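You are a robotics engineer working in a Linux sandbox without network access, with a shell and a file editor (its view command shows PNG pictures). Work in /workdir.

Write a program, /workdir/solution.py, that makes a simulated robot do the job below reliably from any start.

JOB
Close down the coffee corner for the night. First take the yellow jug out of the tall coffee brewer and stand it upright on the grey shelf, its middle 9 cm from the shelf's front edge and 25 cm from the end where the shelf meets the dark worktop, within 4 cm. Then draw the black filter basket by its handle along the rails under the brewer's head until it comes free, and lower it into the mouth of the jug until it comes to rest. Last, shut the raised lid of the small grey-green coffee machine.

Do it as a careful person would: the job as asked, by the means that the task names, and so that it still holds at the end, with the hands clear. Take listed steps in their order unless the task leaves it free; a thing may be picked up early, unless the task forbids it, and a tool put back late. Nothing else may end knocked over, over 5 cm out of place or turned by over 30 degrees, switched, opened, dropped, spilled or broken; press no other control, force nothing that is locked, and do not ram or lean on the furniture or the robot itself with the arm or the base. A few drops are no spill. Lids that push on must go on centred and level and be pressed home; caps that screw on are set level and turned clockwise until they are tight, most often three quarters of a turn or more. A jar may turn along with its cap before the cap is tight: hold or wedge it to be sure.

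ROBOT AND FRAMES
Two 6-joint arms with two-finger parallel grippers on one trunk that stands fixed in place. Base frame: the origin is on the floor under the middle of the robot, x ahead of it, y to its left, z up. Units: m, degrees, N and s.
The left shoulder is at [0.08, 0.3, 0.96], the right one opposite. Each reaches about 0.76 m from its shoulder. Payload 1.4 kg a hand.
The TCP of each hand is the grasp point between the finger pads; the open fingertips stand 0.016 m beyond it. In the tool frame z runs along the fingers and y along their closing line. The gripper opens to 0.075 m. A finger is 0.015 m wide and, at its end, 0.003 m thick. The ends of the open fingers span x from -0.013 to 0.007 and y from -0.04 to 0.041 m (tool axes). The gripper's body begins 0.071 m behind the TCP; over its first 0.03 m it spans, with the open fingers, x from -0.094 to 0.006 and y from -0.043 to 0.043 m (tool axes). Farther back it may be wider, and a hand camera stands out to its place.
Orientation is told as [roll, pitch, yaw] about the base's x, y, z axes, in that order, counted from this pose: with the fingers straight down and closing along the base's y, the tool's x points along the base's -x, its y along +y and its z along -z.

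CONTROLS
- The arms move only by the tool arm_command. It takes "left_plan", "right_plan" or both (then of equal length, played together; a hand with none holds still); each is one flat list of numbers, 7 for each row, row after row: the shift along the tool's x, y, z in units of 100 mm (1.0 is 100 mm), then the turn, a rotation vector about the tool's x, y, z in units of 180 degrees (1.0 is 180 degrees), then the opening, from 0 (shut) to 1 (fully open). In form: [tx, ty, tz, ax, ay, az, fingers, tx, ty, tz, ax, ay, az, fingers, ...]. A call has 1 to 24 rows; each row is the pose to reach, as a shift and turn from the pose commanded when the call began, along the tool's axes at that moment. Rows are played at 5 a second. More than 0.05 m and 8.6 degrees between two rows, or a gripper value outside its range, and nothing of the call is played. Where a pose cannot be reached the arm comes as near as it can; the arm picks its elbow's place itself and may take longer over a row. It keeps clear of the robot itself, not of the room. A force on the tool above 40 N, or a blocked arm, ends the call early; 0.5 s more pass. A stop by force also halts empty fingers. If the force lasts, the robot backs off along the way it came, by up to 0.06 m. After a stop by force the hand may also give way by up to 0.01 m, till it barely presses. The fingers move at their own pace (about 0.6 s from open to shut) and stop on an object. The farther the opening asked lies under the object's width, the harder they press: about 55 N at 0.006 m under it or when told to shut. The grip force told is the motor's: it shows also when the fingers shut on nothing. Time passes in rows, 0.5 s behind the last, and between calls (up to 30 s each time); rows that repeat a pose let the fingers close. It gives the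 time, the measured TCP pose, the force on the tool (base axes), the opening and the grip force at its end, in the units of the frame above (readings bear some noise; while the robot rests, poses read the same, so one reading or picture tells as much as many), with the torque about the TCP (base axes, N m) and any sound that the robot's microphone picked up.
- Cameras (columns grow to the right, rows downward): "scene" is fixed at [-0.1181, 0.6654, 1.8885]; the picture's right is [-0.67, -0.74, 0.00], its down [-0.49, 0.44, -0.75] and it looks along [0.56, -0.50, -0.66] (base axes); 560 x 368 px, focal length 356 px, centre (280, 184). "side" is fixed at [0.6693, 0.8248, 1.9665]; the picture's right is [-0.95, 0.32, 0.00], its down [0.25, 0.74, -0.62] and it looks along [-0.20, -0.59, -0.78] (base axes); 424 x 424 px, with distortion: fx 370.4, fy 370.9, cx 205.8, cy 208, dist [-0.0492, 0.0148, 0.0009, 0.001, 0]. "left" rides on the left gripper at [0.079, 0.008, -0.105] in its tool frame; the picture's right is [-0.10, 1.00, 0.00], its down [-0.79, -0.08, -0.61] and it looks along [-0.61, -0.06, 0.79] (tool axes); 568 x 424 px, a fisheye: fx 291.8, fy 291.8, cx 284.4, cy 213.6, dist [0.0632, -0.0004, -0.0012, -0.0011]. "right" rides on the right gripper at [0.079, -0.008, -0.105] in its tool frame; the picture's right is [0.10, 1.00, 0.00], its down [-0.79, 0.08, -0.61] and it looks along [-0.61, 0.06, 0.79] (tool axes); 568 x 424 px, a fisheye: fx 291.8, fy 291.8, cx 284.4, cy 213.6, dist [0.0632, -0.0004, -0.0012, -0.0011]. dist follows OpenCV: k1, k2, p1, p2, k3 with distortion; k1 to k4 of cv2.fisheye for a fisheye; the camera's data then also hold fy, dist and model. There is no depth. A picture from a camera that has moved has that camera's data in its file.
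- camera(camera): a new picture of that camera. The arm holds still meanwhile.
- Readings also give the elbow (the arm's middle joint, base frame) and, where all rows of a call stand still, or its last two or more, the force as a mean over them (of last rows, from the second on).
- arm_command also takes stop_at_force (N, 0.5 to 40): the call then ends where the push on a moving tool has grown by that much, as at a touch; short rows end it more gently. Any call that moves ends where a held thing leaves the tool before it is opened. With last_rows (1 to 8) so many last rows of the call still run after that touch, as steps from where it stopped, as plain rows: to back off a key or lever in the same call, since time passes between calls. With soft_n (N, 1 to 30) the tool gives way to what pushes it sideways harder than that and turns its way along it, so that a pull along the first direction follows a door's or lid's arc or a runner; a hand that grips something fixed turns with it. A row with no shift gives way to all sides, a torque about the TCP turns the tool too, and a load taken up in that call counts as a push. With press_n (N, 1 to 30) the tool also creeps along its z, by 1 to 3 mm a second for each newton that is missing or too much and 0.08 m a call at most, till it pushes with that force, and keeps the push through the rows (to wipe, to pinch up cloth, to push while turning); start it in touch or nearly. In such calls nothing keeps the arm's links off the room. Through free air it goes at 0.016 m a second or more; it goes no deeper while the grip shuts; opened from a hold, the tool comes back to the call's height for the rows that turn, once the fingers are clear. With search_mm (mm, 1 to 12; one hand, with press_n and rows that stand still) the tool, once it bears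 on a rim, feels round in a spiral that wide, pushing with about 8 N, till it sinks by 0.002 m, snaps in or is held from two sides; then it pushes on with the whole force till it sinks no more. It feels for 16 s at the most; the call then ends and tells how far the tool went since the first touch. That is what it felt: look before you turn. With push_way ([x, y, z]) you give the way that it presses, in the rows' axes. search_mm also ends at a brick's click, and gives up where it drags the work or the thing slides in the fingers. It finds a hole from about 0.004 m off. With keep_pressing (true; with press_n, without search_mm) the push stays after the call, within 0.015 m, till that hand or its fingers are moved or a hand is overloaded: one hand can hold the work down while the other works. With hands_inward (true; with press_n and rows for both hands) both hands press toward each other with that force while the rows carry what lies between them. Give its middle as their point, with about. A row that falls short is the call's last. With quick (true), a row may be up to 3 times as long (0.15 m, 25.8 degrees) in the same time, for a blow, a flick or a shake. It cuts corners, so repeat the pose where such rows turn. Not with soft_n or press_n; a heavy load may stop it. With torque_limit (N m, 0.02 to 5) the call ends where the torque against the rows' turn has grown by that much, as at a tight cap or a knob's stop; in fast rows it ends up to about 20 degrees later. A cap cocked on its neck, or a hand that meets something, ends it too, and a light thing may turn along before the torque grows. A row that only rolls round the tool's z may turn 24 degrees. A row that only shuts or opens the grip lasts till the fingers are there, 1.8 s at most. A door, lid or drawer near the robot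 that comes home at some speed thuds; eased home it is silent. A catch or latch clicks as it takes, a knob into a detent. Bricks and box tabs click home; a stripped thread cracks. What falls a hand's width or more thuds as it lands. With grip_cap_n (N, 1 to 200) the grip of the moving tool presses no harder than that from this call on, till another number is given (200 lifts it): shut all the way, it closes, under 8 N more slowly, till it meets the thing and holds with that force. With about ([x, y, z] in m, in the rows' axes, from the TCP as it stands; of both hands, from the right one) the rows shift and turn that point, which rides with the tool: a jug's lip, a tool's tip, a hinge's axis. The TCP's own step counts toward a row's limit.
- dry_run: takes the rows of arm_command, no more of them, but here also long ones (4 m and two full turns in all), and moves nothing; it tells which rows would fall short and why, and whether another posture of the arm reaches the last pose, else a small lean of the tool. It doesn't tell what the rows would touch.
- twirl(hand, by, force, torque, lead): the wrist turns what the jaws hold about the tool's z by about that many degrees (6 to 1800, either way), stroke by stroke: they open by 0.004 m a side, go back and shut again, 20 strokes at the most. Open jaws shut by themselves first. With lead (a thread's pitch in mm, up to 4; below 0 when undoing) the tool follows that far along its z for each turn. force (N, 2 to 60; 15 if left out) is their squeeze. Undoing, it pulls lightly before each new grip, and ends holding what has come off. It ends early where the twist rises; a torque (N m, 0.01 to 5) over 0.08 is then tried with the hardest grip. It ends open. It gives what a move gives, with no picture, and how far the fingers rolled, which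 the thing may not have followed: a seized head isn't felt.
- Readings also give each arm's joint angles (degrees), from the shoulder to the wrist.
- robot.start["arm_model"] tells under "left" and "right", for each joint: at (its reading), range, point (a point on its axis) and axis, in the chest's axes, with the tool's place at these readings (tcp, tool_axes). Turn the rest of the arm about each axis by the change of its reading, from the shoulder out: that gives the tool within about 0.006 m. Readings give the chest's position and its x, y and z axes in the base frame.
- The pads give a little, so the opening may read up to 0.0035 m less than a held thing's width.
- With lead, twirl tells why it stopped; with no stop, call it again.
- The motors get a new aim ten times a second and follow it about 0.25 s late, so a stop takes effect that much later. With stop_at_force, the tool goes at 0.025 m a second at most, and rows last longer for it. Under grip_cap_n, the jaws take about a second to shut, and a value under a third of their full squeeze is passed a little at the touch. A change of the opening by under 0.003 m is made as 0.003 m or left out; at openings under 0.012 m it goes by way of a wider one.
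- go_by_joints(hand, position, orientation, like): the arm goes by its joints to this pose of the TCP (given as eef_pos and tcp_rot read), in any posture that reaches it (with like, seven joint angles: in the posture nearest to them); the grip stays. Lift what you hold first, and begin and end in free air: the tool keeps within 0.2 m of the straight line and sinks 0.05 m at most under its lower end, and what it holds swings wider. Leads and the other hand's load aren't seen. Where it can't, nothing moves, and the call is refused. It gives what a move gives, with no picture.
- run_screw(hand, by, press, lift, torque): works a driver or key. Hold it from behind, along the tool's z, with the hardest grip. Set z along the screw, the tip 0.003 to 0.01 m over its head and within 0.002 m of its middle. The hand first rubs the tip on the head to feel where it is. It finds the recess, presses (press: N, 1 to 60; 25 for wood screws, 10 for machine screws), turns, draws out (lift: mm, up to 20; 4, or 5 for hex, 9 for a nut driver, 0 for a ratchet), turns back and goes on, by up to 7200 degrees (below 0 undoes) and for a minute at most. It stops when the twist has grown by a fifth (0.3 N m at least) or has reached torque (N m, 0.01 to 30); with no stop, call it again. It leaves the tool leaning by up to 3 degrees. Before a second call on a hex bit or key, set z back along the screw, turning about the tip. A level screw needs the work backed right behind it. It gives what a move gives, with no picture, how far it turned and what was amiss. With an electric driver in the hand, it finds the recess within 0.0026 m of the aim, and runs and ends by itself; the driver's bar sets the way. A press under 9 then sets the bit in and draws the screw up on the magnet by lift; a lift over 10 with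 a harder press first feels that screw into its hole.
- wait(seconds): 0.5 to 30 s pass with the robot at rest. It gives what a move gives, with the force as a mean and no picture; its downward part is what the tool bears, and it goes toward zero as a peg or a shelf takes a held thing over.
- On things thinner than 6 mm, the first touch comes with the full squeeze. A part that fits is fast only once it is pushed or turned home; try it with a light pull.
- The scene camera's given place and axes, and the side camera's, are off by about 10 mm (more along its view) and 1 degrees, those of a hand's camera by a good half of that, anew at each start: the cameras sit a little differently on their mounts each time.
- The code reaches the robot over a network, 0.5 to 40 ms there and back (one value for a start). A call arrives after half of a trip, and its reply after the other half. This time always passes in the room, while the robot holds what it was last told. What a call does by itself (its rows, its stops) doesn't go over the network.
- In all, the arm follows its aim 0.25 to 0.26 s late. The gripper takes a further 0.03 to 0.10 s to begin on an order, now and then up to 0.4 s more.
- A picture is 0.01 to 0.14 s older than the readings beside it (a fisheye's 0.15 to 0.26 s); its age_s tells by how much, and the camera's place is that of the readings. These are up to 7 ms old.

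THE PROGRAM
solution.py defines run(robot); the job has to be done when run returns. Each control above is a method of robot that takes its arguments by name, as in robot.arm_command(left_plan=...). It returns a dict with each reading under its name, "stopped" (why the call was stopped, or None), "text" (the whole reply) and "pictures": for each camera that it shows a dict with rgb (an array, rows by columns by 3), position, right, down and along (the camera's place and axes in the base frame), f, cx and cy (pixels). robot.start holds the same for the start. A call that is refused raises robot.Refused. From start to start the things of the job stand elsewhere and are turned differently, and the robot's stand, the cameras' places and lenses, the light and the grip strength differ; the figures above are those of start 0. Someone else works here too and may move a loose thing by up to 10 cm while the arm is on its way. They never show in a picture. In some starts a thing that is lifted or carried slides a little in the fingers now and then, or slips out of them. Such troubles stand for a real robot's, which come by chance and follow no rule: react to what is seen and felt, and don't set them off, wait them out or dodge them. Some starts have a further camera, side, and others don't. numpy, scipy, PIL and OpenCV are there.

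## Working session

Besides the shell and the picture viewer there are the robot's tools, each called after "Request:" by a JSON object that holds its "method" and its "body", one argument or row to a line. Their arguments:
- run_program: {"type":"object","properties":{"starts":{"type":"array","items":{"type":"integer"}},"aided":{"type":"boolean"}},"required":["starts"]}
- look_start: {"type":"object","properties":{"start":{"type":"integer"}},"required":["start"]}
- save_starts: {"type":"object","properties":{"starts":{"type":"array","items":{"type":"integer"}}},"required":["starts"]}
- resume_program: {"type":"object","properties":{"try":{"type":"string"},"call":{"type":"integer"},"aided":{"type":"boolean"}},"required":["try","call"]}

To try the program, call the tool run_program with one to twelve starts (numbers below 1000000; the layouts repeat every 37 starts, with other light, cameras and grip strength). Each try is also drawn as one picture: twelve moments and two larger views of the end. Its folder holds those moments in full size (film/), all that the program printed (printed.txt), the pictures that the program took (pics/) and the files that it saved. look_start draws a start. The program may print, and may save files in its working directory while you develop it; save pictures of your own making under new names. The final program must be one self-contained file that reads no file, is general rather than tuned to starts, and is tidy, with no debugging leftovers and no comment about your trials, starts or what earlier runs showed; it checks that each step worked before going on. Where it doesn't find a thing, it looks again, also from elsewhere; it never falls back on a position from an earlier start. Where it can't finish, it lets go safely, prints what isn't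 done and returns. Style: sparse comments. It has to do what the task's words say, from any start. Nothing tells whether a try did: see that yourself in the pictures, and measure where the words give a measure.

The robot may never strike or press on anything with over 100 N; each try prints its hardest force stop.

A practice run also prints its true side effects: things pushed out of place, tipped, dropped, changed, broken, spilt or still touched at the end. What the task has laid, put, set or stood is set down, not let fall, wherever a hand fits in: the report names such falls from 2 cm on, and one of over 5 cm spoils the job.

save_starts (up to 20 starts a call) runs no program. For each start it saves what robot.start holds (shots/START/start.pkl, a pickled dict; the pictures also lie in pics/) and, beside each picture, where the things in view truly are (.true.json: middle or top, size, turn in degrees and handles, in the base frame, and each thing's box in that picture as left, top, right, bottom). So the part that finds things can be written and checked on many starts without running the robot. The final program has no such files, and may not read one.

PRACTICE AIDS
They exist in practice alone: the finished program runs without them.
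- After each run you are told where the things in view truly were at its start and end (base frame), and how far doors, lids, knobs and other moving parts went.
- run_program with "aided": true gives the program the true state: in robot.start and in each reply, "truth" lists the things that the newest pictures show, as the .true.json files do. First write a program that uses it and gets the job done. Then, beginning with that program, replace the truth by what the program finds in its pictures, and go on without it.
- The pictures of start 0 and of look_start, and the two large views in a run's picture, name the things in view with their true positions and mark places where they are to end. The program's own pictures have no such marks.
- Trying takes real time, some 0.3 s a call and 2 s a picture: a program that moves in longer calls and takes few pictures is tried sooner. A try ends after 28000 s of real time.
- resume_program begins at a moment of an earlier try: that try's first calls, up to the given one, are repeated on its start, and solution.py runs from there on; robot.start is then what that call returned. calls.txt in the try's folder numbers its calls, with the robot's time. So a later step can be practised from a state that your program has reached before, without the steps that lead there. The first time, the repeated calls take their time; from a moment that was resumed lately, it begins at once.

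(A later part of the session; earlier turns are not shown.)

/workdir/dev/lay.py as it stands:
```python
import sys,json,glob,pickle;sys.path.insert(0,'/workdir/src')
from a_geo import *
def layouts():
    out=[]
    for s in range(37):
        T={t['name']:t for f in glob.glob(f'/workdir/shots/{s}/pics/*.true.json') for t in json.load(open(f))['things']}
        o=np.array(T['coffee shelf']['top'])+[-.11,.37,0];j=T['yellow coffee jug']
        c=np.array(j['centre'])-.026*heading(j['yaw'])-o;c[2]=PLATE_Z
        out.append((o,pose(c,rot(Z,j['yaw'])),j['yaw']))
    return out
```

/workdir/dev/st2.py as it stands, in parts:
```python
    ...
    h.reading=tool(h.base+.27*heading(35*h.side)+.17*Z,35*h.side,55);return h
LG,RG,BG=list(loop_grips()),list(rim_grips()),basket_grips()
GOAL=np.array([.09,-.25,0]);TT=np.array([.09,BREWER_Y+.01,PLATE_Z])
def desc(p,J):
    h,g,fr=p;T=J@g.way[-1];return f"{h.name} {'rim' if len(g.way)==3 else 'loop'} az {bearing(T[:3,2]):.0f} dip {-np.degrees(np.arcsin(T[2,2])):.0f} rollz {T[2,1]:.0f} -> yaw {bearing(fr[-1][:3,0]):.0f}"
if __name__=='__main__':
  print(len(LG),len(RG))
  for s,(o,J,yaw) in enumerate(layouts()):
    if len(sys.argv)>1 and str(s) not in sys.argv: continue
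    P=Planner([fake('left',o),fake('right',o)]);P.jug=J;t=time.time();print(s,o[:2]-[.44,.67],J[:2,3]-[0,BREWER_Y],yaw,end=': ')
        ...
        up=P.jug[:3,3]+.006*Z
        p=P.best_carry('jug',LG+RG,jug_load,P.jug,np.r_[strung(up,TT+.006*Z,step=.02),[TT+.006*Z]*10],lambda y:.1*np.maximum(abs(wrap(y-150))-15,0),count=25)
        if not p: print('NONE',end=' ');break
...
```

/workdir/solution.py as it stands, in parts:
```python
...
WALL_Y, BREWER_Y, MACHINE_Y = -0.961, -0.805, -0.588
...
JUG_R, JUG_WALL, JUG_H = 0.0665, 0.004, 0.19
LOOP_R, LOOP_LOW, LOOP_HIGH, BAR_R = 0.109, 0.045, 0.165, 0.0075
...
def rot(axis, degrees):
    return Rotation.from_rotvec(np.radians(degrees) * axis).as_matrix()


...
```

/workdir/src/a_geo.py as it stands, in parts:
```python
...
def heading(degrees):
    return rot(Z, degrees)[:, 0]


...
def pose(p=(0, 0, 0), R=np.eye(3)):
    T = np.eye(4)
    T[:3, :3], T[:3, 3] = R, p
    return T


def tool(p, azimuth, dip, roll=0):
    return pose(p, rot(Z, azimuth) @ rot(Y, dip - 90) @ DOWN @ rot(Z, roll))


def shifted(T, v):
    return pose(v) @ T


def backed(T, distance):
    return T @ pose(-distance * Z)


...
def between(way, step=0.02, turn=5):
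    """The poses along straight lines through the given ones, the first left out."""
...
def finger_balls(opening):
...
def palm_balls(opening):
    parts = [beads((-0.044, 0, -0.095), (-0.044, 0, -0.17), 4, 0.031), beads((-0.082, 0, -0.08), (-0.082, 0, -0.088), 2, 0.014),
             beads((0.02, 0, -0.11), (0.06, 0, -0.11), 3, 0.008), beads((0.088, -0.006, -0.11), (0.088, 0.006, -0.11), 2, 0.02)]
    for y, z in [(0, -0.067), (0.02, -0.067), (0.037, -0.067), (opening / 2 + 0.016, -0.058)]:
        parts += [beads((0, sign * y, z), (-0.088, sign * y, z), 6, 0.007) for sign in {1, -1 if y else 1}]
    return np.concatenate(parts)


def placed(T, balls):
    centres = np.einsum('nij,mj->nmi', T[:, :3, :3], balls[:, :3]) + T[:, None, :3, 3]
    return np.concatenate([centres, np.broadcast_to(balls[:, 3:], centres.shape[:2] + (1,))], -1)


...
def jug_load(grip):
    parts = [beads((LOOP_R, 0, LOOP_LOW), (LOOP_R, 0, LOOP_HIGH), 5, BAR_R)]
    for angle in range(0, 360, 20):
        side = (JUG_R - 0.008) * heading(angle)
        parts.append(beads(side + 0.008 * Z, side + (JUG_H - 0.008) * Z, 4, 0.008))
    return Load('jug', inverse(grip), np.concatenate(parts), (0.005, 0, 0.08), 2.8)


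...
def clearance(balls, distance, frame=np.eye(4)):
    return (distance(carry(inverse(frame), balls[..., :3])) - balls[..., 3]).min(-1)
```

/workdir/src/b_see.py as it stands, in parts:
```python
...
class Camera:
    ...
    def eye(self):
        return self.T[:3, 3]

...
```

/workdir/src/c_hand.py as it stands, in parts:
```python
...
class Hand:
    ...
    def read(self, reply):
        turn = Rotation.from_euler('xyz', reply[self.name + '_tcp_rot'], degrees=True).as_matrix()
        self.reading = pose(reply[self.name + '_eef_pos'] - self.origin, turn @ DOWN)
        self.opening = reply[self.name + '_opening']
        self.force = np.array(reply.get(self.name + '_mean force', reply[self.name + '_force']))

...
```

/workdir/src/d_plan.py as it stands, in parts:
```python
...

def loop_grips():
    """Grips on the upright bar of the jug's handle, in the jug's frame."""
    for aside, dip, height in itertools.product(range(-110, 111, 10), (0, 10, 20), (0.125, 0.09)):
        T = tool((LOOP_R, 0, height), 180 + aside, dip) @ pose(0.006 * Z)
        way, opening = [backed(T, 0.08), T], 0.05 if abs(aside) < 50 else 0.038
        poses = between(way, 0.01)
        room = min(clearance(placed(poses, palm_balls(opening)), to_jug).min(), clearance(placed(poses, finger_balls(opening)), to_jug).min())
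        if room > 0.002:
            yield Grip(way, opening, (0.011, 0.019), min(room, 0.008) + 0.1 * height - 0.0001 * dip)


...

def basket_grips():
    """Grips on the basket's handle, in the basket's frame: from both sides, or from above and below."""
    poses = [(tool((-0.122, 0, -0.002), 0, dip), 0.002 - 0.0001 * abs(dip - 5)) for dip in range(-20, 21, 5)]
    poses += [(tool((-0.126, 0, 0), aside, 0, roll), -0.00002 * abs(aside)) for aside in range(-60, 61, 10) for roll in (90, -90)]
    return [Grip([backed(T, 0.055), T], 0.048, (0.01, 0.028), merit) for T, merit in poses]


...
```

```bash
cd /workdir/src; python3 - <<'E'
s=open('d_plan.py').read()
i=s.index('def loop_grips');j=s.index('def basket_grips')
s=s[:i]+'''def loop_grips(deep):
    """Grips on the upright bar of the jug's handle, in the jug's frame: deep ones, or with the fingertips only."""
    asides = range(-110, 111, 10) if deep else [sign * aside for aside in range(90, 121, 4) for sign in (1, -1)]
    for aside, dip, height in itertools.product(asides, (0, 10, 20), (0.125, 0.09)):
        T = tool((LOOP_R, 0, height), 180 + aside, dip) @ pose((0.006 if deep else -0.006) * Z)
        way, opening = [backed(T, 0.08), T], 0.05 if abs(aside) < 50 else 0.038 if deep else 0.03
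        poses = between(way, 0.01)
        room = clearance(placed(poses, np.r_[palm_balls(opening), finger_balls(opening)]), to_jug).min()
        if room > (0.002 if deep else -0.002):
            yield Grip(way, opening, (0.011, 0.019), min(room, 0.008) + 0.1 * height - 0.0001 * dip - 0.005 * (not deep))


def rim_grips():
    """Slanting pinches on the jug's wall, good enough to turn it where it stands. The steeper, the firmer."""
    for angle, side, (dip, merit) in itertools.product(range(0, 360, 10), (1, -1), ((11, -0.04), (15, -0.02), (20, 0), (25, 0.005), (35, 0.01))):
        s, c = np.sin(np.radians(dip)), np.cos(np.radians(dip))
        depth, azimuth = 0.05 * s, angle - 90 * side
        tip, rear = 0.016 * c + 0.008 * s, 0.016 * c - 0.006 * s - depth * c / s
        radius = (JUG_R + np.sqrt((JUG_R - JUG_WALL) ** 2 - (tip - rear) ** 2 / 4)) / 2
        T = tool(radius * heading(angle) - (tip + rear) / 2 * heading(azimuth) + (JUG_H - depth + 0.016 * s + 0.006 * c) * Z, azimuth, dip)
        above = shifted(T, (depth + 0.007) * Z)
        if clearance(placed(T[None], finger_balls(0.036)), to_jug_loop)[0] > 0.015:
            yield Grip([shifted(above, -0.08 * heading(azimuth)), above, T], 0.036, (0.003, 0.02), merit)


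'''+s[j:]
open('d_plan.py','w').write(s)
s=open('../dev/st2.py').read()
s=s.replace("LG,RG,BG=list(loop_grips()),list(rim_grips()),basket_grips()","LG,RG,BG=list(loop_grips(True)),list(rim_grips())+list(loop_grips(False)),basket_grips()")
s=s.replace("for s,(o,J,yaw) in enumerate(layouts()):\n    if len(sys.argv)>1 and str(s) not in sys.argv: continue","""LL=layouts();rng=np.random.default_rng(1)
  while len(LL)<37+60:
    yaw=round(rng.uniform(-180,180));J=pose((rng.uniform(.06,.155),BREWER_Y+rng.uniform(-.06,.06),.028),rot(Z,yaw))
    if clearance(placed(J[None],jug_load(np.eye(4)).balls),to_furniture)[0]>.002: LL.append((LL[rng.integers(37)][0],J,yaw))
  for s,(o,J,yaw) in enumerate(LL):
    if len(sys.argv)>1 and str(s) not in sys.argv: continue""")
s=s.replace("count=25)","count=25,least=.004)").replace("rollz {T[2,1]:.0f} ","")
open('../dev/st2.py','w').write(s)
E
cd ../dev; python3 st2.py | grep -v '^[0-9]* \[[^:]*: CARRY'
```

```text
114 372
1 [ 0.  -0.1] [ 0.096 -0.003] 25.0: right rim az -5 dip 20 -> yaw 35 6.8 | right rim az 5 dip 20 -> yaw 35 5.0 | right rim az 5 dip 20 -> yaw 35 5.0 | right rim az 5 dip 20 -> yaw 35 5.0 | right rim az 5 dip 20 -> yaw 35 5.0 | 3.7
2 [ 0.  -0.1] [ 0.091 -0.022] 14.0: right rim az 44 dip 20 -> yaw 41 6.5 | right rim az 1 dip 20 -> yaw 47 3.8 | right rim az -3 dip 20 -> yaw 54 3.3 | right rim az 4 dip 20 -> yaw 54 2.8 | right rim az 4 dip 20 -> yaw 54 2.8 | 4.5
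4 [ 0.  -0.1] [ 0.09  -0.031] 0.0: right rim az 40 dip 20 -> yaw 27 7.9 | right rim az -23 dip 20 -> yaw 53 5.2 | right rim az 3 dip 20 -> yaw 60 2.7 | right rim az -40 dip 20 -> yaw 57 4.0 | right rim az -43 dip 20 -> yaw 57 2.9 | 4.5
5 [ 0.  -0.1] [0.083 0.019] 23.0: right rim az -7 dip 20 -> yaw 40 5.1 | right rim az -0 dip 20 -> yaw 46 3.9 | right rim az -4 dip 20 -> yaw 53 3.6 | right rim az 3 dip 20 -> yaw 60 2.7 | right rim az -40 dip 20 -> yaw 56 3.9 | 4.4
6 [ 0.  -0.1] [0.099 0.012] 22.0: right rim az -28 dip 20 -> yaw 59 5.8 | right rim az -41 dip 20 -> yaw 59 3.3 | right rim az -41 dip 20 -> yaw 59 3.3 | right rim az -41 dip 20 -> yaw 59 3.3 | right rim az -41 dip 20 -> yaw 59 3.3 | 4.5
7 [ 0.  -0.1] [ 0.095 -0.021] 15.0: right rim az 45 dip 20 -> yaw 42 6.4 | right rim az 2 dip 20 -> yaw 48 3.7 | right rim az -2 dip 20 -> yaw 55 3.1 | right rim az 5 dip 20 -> yaw 55 3.0 | right rim az 5 dip 20 -> yaw 55 3.0 | 4.2
8 [ 0. -0.] [0.115 0.03 ] -77.0: right loop az 5 dip 10 -> yaw -124 -0.3 | CARRY left loop az -14 dip 0 -> yaw -124 -9.6 1.6
13 [ 0.  -0.1] [0.127 0.013] -90.0: right loop az -4 dip 10 -> yaw -137 -2.0 | CARRY left loop az -37 dip 0 -> yaw -137 -9.5 1.5
14 [ 0.  -0.1] [0.116 0.014] -91.0: right loop az -1 dip 10 -> yaw -148 -2.4 | CARRY left loop az -38 dip 0 -> yaw -148 -9.6 1.6
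15 [ 0.  -0.1] [0.136 0.032] -67.0: right loop az 3 dip 0 -> yaw -124 1.5 | CARRY right loop az 6 dip 10 -> yaw -104 -9.4 1.1
17 [ 0.  -0.1] [ 0.093 -0.016] 19.0: right rim az -11 dip 20 -> yaw 36 7.0 | right rim az -4 dip 20 -> yaw 42 4.8 | right rim az 2 dip 20 -> yaw 49 3.7 | right rim az -1 dip 20 -> yaw 56 3.0 | right rim az 6 dip 20 -> yaw 52 3.1 | 4.2
18 [ 0.   -0.05] [ 0.146 -0.013] 59.0: NONE 0.8
22 [ 0.  -0.1] [ 0.102 -0.001] 36.0: right rim az -4 dip 20 -> yaw 43 6.0 | right rim az 3 dip 20 -> yaw 49 3.7 | right rim az -1 dip 20 -> yaw 56 3.0 | right rim az -44 dip 20 -> yaw 56 3.1 | right rim az -44 dip 20 -> yaw 56 3.1 | 4.4
25 [ 0.  -0.1] [0.071 0.009] -5.0: right rim az -35 dip 20 -> yaw 35 7.3 | right rim az 5 dip 20 -> yaw 35 5.0 | right rim az 5 dip 20 -> yaw 35 5.0 | right rim az 5 dip 20 -> yaw 35 5.0 | right rim az 5 dip 20 -> yaw 35 5.0 | 3.6
26 [ 0.   -0.05] [0.074 0.01 ] 5.0: right rim az -25 dip 20 -> yaw 42 5.0 | right rim az 2 dip 20 -> yaw 48 3.4 | right rim az -2 dip 20 -> yaw 55 3.0 | right rim az 5 dip 20 -> yaw 62 2.6 | right rim az -38 dip 20 -> yaw 58 3.5 | 4.7
27 [ 0.  -0.1] [0.091 0.029] 1.0: right rim az 11 dip 20 -> yaw -2 10.4 | right rim az -32 dip 20 -> yaw 34 7.8 | right rim az 4 dip 20 -> yaw 34 4.9 | right rim az 4 dip 20 -> yaw 34 4.9 | right rim az 4 dip 20 -> yaw 34 4.9 | 3.5
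28 [ 0.  -0.1] [0.1  0.03] -3.0: right rim az -13 dip 20 -> yaw 17 11.5 | right rim az -23 dip 20 -> yaw 44 6.2 | right rim az 4 dip 20 -> yaw 50 3.7 | right rim az 0 dip 20 -> yaw 57 2.9 | right rim az -43 dip 20 -> yaw 57 2.8 | 4.2
29 [ 0.  -0.2] [0.095 0.026] 6.0: right rim az -14 dip 20 -> yaw 23 9.7 | right rim az 3 dip 20 -> yaw 23 6.7 | right rim az 3 dip 20 -> yaw 23 6.7 | right rim az 3 dip 20 -> yaw 23 6.7 | right rim az 3 dip 20 -> yaw 23 6.7 | 3.4
34 [ 0.  -0.1] [0.112 0.033] -28.0: right rim az 12 dip 20 -> yaw -75 9.1 | right loop az -1 dip 10 -> yaw -131 1.0 | CARRY right loop az 29 dip 10 -> yaw -131 -9.4 2.2
40 [ 0.  -0.1] [ 0.079 -0.029] -35: right rim az 45 dip 20 -> yaw -8 10.9 | right rim az -28 dip 20 -> yaw 28 8.7 | right rim az -2 dip 20 -> yaw 35 5.2 | right rim az 5 dip 20 -> yaw 35 5.0 | right rim az 5 dip 20 -> yaw 35 5.0 | 3.8
45 [ 0.  -0.2] [0.141 0.011] 51: right rim az 1 dip 11 -> yaw 108 11.3 | CARRY left loop az -22 dip 0 -> yaw 108 -9.4 1.2
53 [ 0.   -0.15] [0.062 0.021] 32: right rim az -18 dip 20 -> yaw 59 2.8 | right rim az -51 dip 20 -> yaw 65 4.0 | right rim az -45 dip 20 -> yaw 65 2.0 | right rim az -45 dip 20 -> yaw 65 2.0 | right rim az -45 dip 20 -> yaw 65 2.0 | 4.6
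56 [ 0.  -0.1] [0.09  0.023] -45: right rim az 5 dip 20 -> yaw -92 7.0 | right loop az -6 dip 10 -> yaw -138 -1.8 | CARRY left loop az -38 dip 0 -> yaw -138 -9.6 2.4
57 [ 0.   -0.05] [0.096 0.027] 48: right rim az 8 dip 20 -> yaw 45 3.7 | right rim az 5 dip 20 -> yaw 51 3.5 | right rim az 1 dip 20 -> yaw 58 2.4 | right rim az -42 dip 20 -> yaw 65 2.8 | right rim az -35 dip 20 -> yaw 61 5.0 | 5.3
60 [ 0.  -0.1] [ 0.103 -0.016] -49: right rim az -49 dip 20 -> yaw -56 10.9 | right rim az 4 dip 20 -> yaw -92 5.9 | right loop az -6 dip 10 -> yaw -139 -2.0 | CARRY left loop az -39 dip 0 -> yaw -139 -9.6 3.2
62 [ 0.  -0.1] [0.115 0.057] -67: right loop az 15 dip 10 -> yaw -134 -1.4 | CARRY right loop az 26 dip 10 -> yaw -134 -9.4 1.6
63 [ 0. -0.] [ 0.067 -0.001] 0: right rim az -20 dip 20 -> yaw 27 7.3 | right rim az -23 dip 20 -> yaw 63 4.1 | right rim az -37 dip 20 -> yaw 63 2.9 | right rim az -37 dip 20 -> yaw 63 2.9 | right rim az -37 dip 20 -> yaw 63 2.9 | 5.6
65 [ 0. -0.] [0.133 0.003] -74: right loop az 0 dip 20 -> yaw -121 4.7 | CARRY left loop az -11 dip 0 -> yaw -121 -9.6 1.5
68 [ 0.  -0.1] [0.082 0.041] -39: right rim az 21 dip 20 -> yaw -96 6.3 | right loop az -6 dip 10 -> yaw -142 -2.4 | CARRY left loop az -32 dip 0 -> yaw -142 -9.6 2.5
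69 [ 0.  -0.1] [ 0.11  -0.023] 70: right loop az -4 dip 0 -> yaw 137 -7.1 | CARRY left loop az -43 dip 0 -> yaw 157 -9.5 1.9
74 [ 0.  -0.1] [0.141 0.013] -86: right loop az -4 dip 10 -> yaw -143 -2.0 | CARRY left loop az -33 dip 0 -> yaw -143 -9.6 1.5
77 [ 0.  -0.1] [ 0.072 -0.033] -8: right rim az 42 dip 20 -> yaw 19 9.1 | right rim az -31 dip 20 -> yaw 55 5.6 | right rim az 5 dip 20 -> yaw 52 3.0 | right rim az 2 dip 20 -> yaw 59 2.7 | right rim az -41 dip 20 -> yaw 59 3.3 | 4.6
79 [ 0.  -0.2] [ 0.134 -0.03 ] -76: right rim az 34 dip 11 -> yaw -153 13.0 | CARRY right loop az 7 dip 10 -> yaw -153 -9.4 1.1
83 [ 0.  -0.1] [ 0.064 -0.039] -132: left loop az -54 dip 0 -> yaw -179 -6.0 | CARRY left loop az -59 dip 0 -> yaw -159 -9.6 2.1
84 [ 0.  -0.1] [0.103 0.055] 13: right rim az -37 dip 11 -> yaw 70 11.8 | right loop az -4 dip 0 -> yaw 136 -4.8 | CARRY left loop az -54 dip 0 -> yaw 166 -9.5 2.6
87 [ 0.  -0.1] [0.069 0.012] -50: right rim az 10 dip 20 -> yaw -97 5.5 | right loop az -7 dip 10 -> yaw -143 -2.6 | CARRY left loop az -33 dip 0 -> yaw -143 -9.6 2.5
88 [ 0.  -0.1] [0.122 0.013] 87: right loop az 1 dip 0 -> yaw 134 -5.8 | CARRY left loop az -46 dip 0 -> yaw 154 -9.5 1.9
90 [ 0.  -0.1] [ 0.062 -0.05 ] -41: right rim az 19 dip 15 -> yaw -98 10.3 | right loop az -8 dip 10 -> yaw -144 -2.6 | CARRY left loop az -34 dip 0 -> yaw -144 -9.6 2.6
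93 [ 0.  -0.1] [0.092 0.045] -41: right rim az 19 dip 20 -> yaw -98 5.9 | right loop az -8 dip 10 -> yaw -144 -2.6 | CARRY left loop az -34 dip 0 -> yaw -144 -9.6 2.4
96 [ 0.  -0.2] [ 0.119 -0.056] 47: right loop az -27 dip 0 -> yaw 134 -4.7 | CARRY left loop az -36 dip 0 -> yaw 134 -9.6 1.5
```

```bash
cd /workdir; ls; ls src dev runs; cat src/a_geo.py
```

```text
dev
pics
runs
shots
solution.py
src
start0
dev:
ba.py
ba0.py
cam.py
data.py
dbg.py
err1.py
ex1.py
ex2.py
ex3.py
fit1.py
fit2.py
g.log
grip0.py
grip1.py
gripm.py
hs.py
js.py
kin.py
lay.py
m.png
m2.png
mk.sh
mm.py
mont.py
mot.py
p1.py
scn.py
show.py
st1.py
st2.py
t1.py
tab.py
trk.py
v1.pkl
v2.pkl
z.png
z0.png
z1.png
z2.png
z3.png
zoom.py

runs:
002_start1
004_start1
005_start12
005_start9
006_start9
007_start12
007_start26
007_start9

src:
a_geo.py
b_see.py
c_hand.py
d_plan.py
"""Closes down the coffee corner: jug onto the shelf, filter basket into the jug, pad machine's lid shut.

Room coordinates have the base's axes and start at the shelf's top front corner next to the dark worktop.
"""
import copy
import itertools
from collections import namedtuple

import cv2
import numpy as np
from scipy.spatial import KDTree
from scipy.spatial.transform import Rotation

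X, Y, Z = np.eye(3)
DOWN = np.diag([-1.0, 1, -1])

SHELF_HEIGHT = 0.9
WALL_Y, BREWER_Y, MACHINE_Y = -0.961, -0.805, -0.588
PLATE_Z = 0.028
JUG_R, JUG_WALL, JUG_H = 0.0665, 0.004, 0.19
LOOP_R, LOOP_LOW, LOOP_HIGH, BAR_R = 0.109, 0.045, 0.165, 0.0075
BASKET_HOME = np.array([0.129, BREWER_Y, 0.401])
HINGE = np.array([0.225, MACHINE_Y, 0.285])
UPPER_ARM, FOREARM, WRIST_LINK, HAND_LENGTH, HAND_OFFSET = 0.264, 0.2523, 0.0739, 0.1665, 0.0438
JOINT_STIFFNESS = (80, 80, 40, 10, 10)
FULL_OPENING = 0.075


Load = namedtuple('Load', 'name frame balls middle weight')
Grip = namedtuple('Grip', 'way opening width merit')


class GiveUp(Exception):
    pass


def norm(v):
    return np.linalg.norm(v, axis=-1)


def unit(v):
    return v / (norm(v)[..., None] + 1e-12)


def dot(a, b):
    return np.sum(a * b, -1)


def wrap(degrees):
    return (degrees + 180) % 360 - 180


def rot(axis, degrees):
    return Rotation.from_rotvec(np.radians(degrees) * axis).as_matrix()


def heading(degrees):
    return rot(Z, degrees)[:, 0]


def bearing(v):
    return np.degrees(np.arctan2(v[..., 1], v[..., 0]))


def pose(p=(0, 0, 0), R=np.eye(3)):
    T = np.eye(4)
    T[:3, :3], T[:3, 3] = R, p
    return T


def tool(p, azimuth, dip, roll=0):
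    return pose(p, rot(Z, azimuth) @ rot(Y, dip - 90) @ DOWN @ rot(Z, roll))


def shifted(T, v):
    return pose(v) @ T


def backed(T, distance):
    return T @ pose(-distance * Z)


def carry(T, points):
    return points @ T[:3, :3].T + T[:3, 3]


def inverse(T):
    return np.linalg.inv(T)


def gap(A, B):
    turn = Rotation.from_matrix(A[:3, :3].T @ B[:3, :3]).magnitude()
    return norm(A[:3, 3] - B[:3, 3]), np.degrees(turn)


def tilt(T):
    return np.degrees(np.arccos(np.clip(T[2, 2], -1, 1)))


def between(way, step=0.02, turn=5):
    """The poses along straight lines through the given ones, the first left out."""
    poses = []
    for A, B in zip(way, way[1:]):
        distance, angle = gap(A, B)
        count = max(1, int(np.ceil(max(distance / step, angle / turn))))
        share = np.arange(1, count + 1)[:, None] / count
        spin = Rotation.from_matrix(A[:3, :3].T @ B[:3, :3]).as_rotvec()
        T = np.tile(np.eye(4), (count, 1, 1))
        T[:, :3, :3] = A[:3, :3] @ Rotation.from_rotvec(share * spin).as_matrix()
        T[:, :3, 3] = A[:3, 3] + share * (B[:3, 3] - A[:3, 3])
        poses.append(T)
    return np.concatenate(poses)


def posture(base, T):
    """For many tool poses: the room left to the arm's limits (mm or degrees) and where its joints lie."""
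    p, x, z = T[:, :3, 3], T[:, :3, 0], T[:, :3, 2]
    wrist = p - HAND_OFFSET * x - HAND_LENGTH * z
    out = unit((wrist - base) * [1, 1, 0])
    across = np.cross(Z, out)
    link = unit(z - dot(z, across)[:, None] * across)
    knuckle = wrist - WRIST_LINK * link
    shoulder = base + 0.02 * out
    far, high = dot(knuckle - shoulder, out), knuckle[:, 2] - base[2]
    stretch = np.hypot(far, high)
    bend = np.arccos(np.clip((stretch ** 2 - UPPER_ARM ** 2 - FOREARM ** 2) / (2 * UPPER_ARM * FOREARM), -1, 1))
    rise = np.arctan2(high, far) + np.arctan2(FOREARM * np.sin(bend), UPPER_ARM + FOREARM * np.cos(bend))
    under = np.cross(across, link)
    pitch = wrap(np.degrees(rise - bend - np.arctan2(link[:, 2], dot(link, out))) - 13.8)
    yaw = np.degrees(np.arcsin(np.clip(dot(z, across), -1, 1)))
    roll = np.degrees(np.arctan2(dot(x, np.cross(z, under)), dot(x, under)))
    room = np.min([(UPPER_ARM + FOREARM - stretch) * 1000, 178 - np.degrees(rise), 161 - np.degrees(bend),
                   88 - abs(pitch), 88 - abs(yaw), 118 - abs(roll), (dot(wrist - base, out) - 0.035) * 500], 0)
    elbow = shoulder + UPPER_ARM * (np.cos(rise)[:, None] * out + np.sin(rise)[:, None] * Z)
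    return room, dict(shoulder=shoulder, elbow=elbow, knuckle=knuckle, wrist=wrist, link=link, across=across, up=-under)


def braced(base, T, load):
    """The poses to command so that the arm sags to the given ones under a load."""
    j, p = posture(base, T)[1], T[:, :3, 3]
    weight_at = (T @ load.frame @ [*load.middle, 1])[:, :3]
    axes = [j['across'], j['across'], j['across'], j['up'], T[:, :3, 2]]
    shift = turn = 0
    for axis, name, stiffness in zip(axes, ('shoulder', 'elbow', 'knuckle', 'wrist', 'wrist'), JOINT_STIFFNESS):
        spin = axis * dot(axis, np.cross(weight_at - j[name], load.weight * Z))[:, None] / stiffness
        shift, turn = shift + np.cross(spin, p - j[name]), turn + spin
    raised = T.copy()
    raised[:, :3, :3], raised[:, :3, 3] = Rotation.from_rotvec(turn).as_matrix() @ T[:, :3, :3], p + shift
    return raised


def beads(a, b, count, radius):
    return np.c_[np.linspace(a, b, count), np.full(count, radius)]


def finger_balls(opening):
    parts = []
    for sign in (1, -1):
        def at(x, y, z):
            return x, sign * (opening / 2 + y), z
        parts += [beads(at(0.005, 0.001, 0.015), at(0.005, 0.001, -0.05), 9, 0.0015),
                  beads(at(-0.008, 0.001, 0.015), at(-0.046, 0.001, -0.042), 7, 0.0015),
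                  beads(at(0.005, 0.005, -0.015), at(0.005, 0.02, -0.052), 5, 0.002)]
    return np.concatenate(parts)


def palm_balls(opening):
    parts = [beads((-0.044, 0, -0.095), (-0.044, 0, -0.17), 4, 0.031), beads((-0.082, 0, -0.08), (-0.082, 0, -0.088), 2, 0.014),
             beads((0.02, 0, -0.11), (0.06, 0, -0.11), 3, 0.008), beads((0.088, -0.006, -0.11), (0.088, 0.006, -0.11), 2, 0.02)]
    for y, z in [(0, -0.067), (0.02, -0.067), (0.037, -0.067), (opening / 2 + 0.016, -0.058)]:
        parts += [beads((0, sign * y, z), (-0.088, sign * y, z), 6, 0.007) for sign in {1, -1 if y else 1}]
    return np.concatenate(parts)


def placed(T, balls):
    centres = np.einsum('nij,mj->nmi', T[:, :3, :3], balls[:, :3]) + T[:, None, :3, 3]
    return np.concatenate([centres, np.broadcast_to(balls[:, 3:], centres.shape[:2] + (1,))], -1)


def arm_balls(joints):
    j, balls = joints, []
    for a, b, count, radius in (('shoulder', 'elbow', 5, 0.045), ('elbow', 'knuckle', 8, 0.04), ('knuckle', 'wrist', 3, 0.034)):
        balls += [(j[a] + share * (j[b] - j[a]), radius) for share in np.linspace(0, 1, count, endpoint=False)]
    balls.append((j['wrist'] + 0.062 * j['up'], 0.036))
    for angle in np.arange(10) * np.pi / 5:
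        balls.append((j['wrist'] + 0.089 * j['up'] + 0.028 * (np.cos(angle) * j['link'] + np.sin(angle) * j['across']), 0.008))
    return np.stack([np.c_[centre, np.full(len(centre), radius)] for centre, radius in balls], 1)


def jug_load(grip):
    parts = [beads((LOOP_R, 0, LOOP_LOW), (LOOP_R, 0, LOOP_HIGH), 5, BAR_R)]
    for angle in range(0, 360, 20):
        side = (JUG_R - 0.008) * heading(angle)
        parts.append(beads(side + 0.008 * Z, side + (JUG_H - 0.008) * Z, 4, 0.008))
    return Load('jug', inverse(grip), np.concatenate(parts), (0.005, 0, 0.08), 2.8)


def basket_load(grip):
    parts = [beads((-0.04, y, 0.006), (0.04, y, 0.006), 3, 0.008) for y in (-0.08, 0.08)]
    for angle in range(0, 360, 30):
        parts.append(beads(0.022 * heading(angle) - 0.063 * Z, 0.057 * heading(angle) + 0.007 * Z, 3, 0.008))
    return Load('basket', inverse(grip), np.concatenate(parts), (-0.02, 0, -0.02), 1.0)


def to_box(P, lo, hi):
    return np.sqrt(sum((P[..., k] - np.clip(P[..., k], lo[k], hi[k])) ** 2 for k in range(3)))


def to_drum(P, x, y, z0, z1, r0, r1):
    height = np.clip(P[..., 2], z0, z1)
    side = np.hypot(P[..., 0] - x, P[..., 1] - y) - r0 - (r1 - r0) * (height - z0) / (z1 - z0)
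    return np.hypot(np.maximum(side, 0), P[..., 2] - height)


def to_jug_wall(P):
    return np.hypot(np.hypot(P[..., 0], P[..., 1]) - JUG_R + JUG_WALL / 2, P[..., 2] - np.clip(P[..., 2], 0, JUG_H)) - JUG_WALL / 2


def to_jug_loop(P):
    bars = [to_box(P, (JUG_R, 0, z), (LOOP_R, 0, z)) for z in (LOOP_LOW, LOOP_HIGH)]
    return np.min(bars + [to_box(P, (LOOP_R, 0, LOOP_LOW), (LOOP_R, 0, LOOP_HIGH))], 0) - BAR_R


def to_jug(P):
    return np.minimum(to_jug_wall(P), to_jug_loop(P))


def to_basket(P):
    return np.min([to_drum(P, 0, 0, -0.071, 0.015, 0.03, 0.065), to_box(P, (-0.151, -0.011, -0.01), (0, 0.011, 0.01)),
                   to_box(P, (-0.045, -0.088, 0), (0.045, 0.088, 0.012))], 0)


def to_lid(P):
    return np.minimum(to_box(P, (-0.142, -0.067, 0), (0.016, 0.067, 0.018)), to_box(P, (-0.16, -0.02, -0.015), (-0.14, 0.02, 0.012)))


def centred(y, x0, x1, half, z0, z1):
    return (x0, y - half, z0), (x1, y + half, z1)


FLOORS = [((0, WALL_Y, -0.9), (0.41, 0, 0)), ((-0.21, 0, -0.9), (0.41, 1, 0)), centred(BREWER_Y, 0.027, 0.38, 0.098, 0, PLATE_Z)]
BLOCKS = [((0.008, -1.5, -0.9), (1, WALL_Y, 1.5)),
          ((0.012, WALL_Y, 0.05), (0.12, -0.95, 0.14)), ((0.048, WALL_Y, 0.01), (0.092, -0.925, 0.125)),
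          centred(BREWER_Y, 0.22, 0.38, 0.099, 0, 0.45), centred(BREWER_Y, 0.027, 0.38, 0.101, 0.43, 0.56),
          centred(BREWER_Y + 0.085, 0.049, 0.22, 0.015, 0.4, 0.43), centred(BREWER_Y - 0.085, 0.049, 0.22, 0.015, 0.4, 0.43),
          centred(BREWER_Y - 0.062, 0.018, 0.03, 0.012, 0.48, 0.504),
          centred(MACHINE_Y, 0.08, 0.35, 0.069, 0.165, 0.268), centred(MACHINE_Y, 0.071, 0.08, 0.012, 0.188, 0.212),
          centred(MACHINE_Y, 0.19, 0.35, 0.069, 0, 0.27), centred(MACHINE_Y, 0.067, 0.35, 0.075, 0, 0.022),
          centred(MACHINE_Y, 0.1, 0.17, 0.025, 0.14, 0.17)]
DRUMS = [(0.275, -0.407, 0, 0.41, 0.076, 0.076), (0.173, -0.461, 0.08, 0.27, 0.015, 0.015), (0.325, -0.27, 0, 0.255, 0.053, 0.053)]


def to_floors(P):
    return np.min([to_box(P, *box) for box in FLOORS], 0)


def to_furniture(P):
    distance, near = np.full(P.shape[:-1], 0.1), P[..., 0] > -0.09
    Q = np.asfortranarray(P[near])
    distance[near] = np.min([to_box(Q, *box) for box in BLOCKS] + [to_drum(Q, *drum) for drum in DRUMS], 0)
    return distance


def lid_pose(angle):
    return pose(HINGE, rot(Y, angle))


def clearance(balls, distance, frame=np.eye(4)):
    return (distance(carry(inverse(frame), balls[..., :3])) - balls[..., 3]).min(-1)
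```

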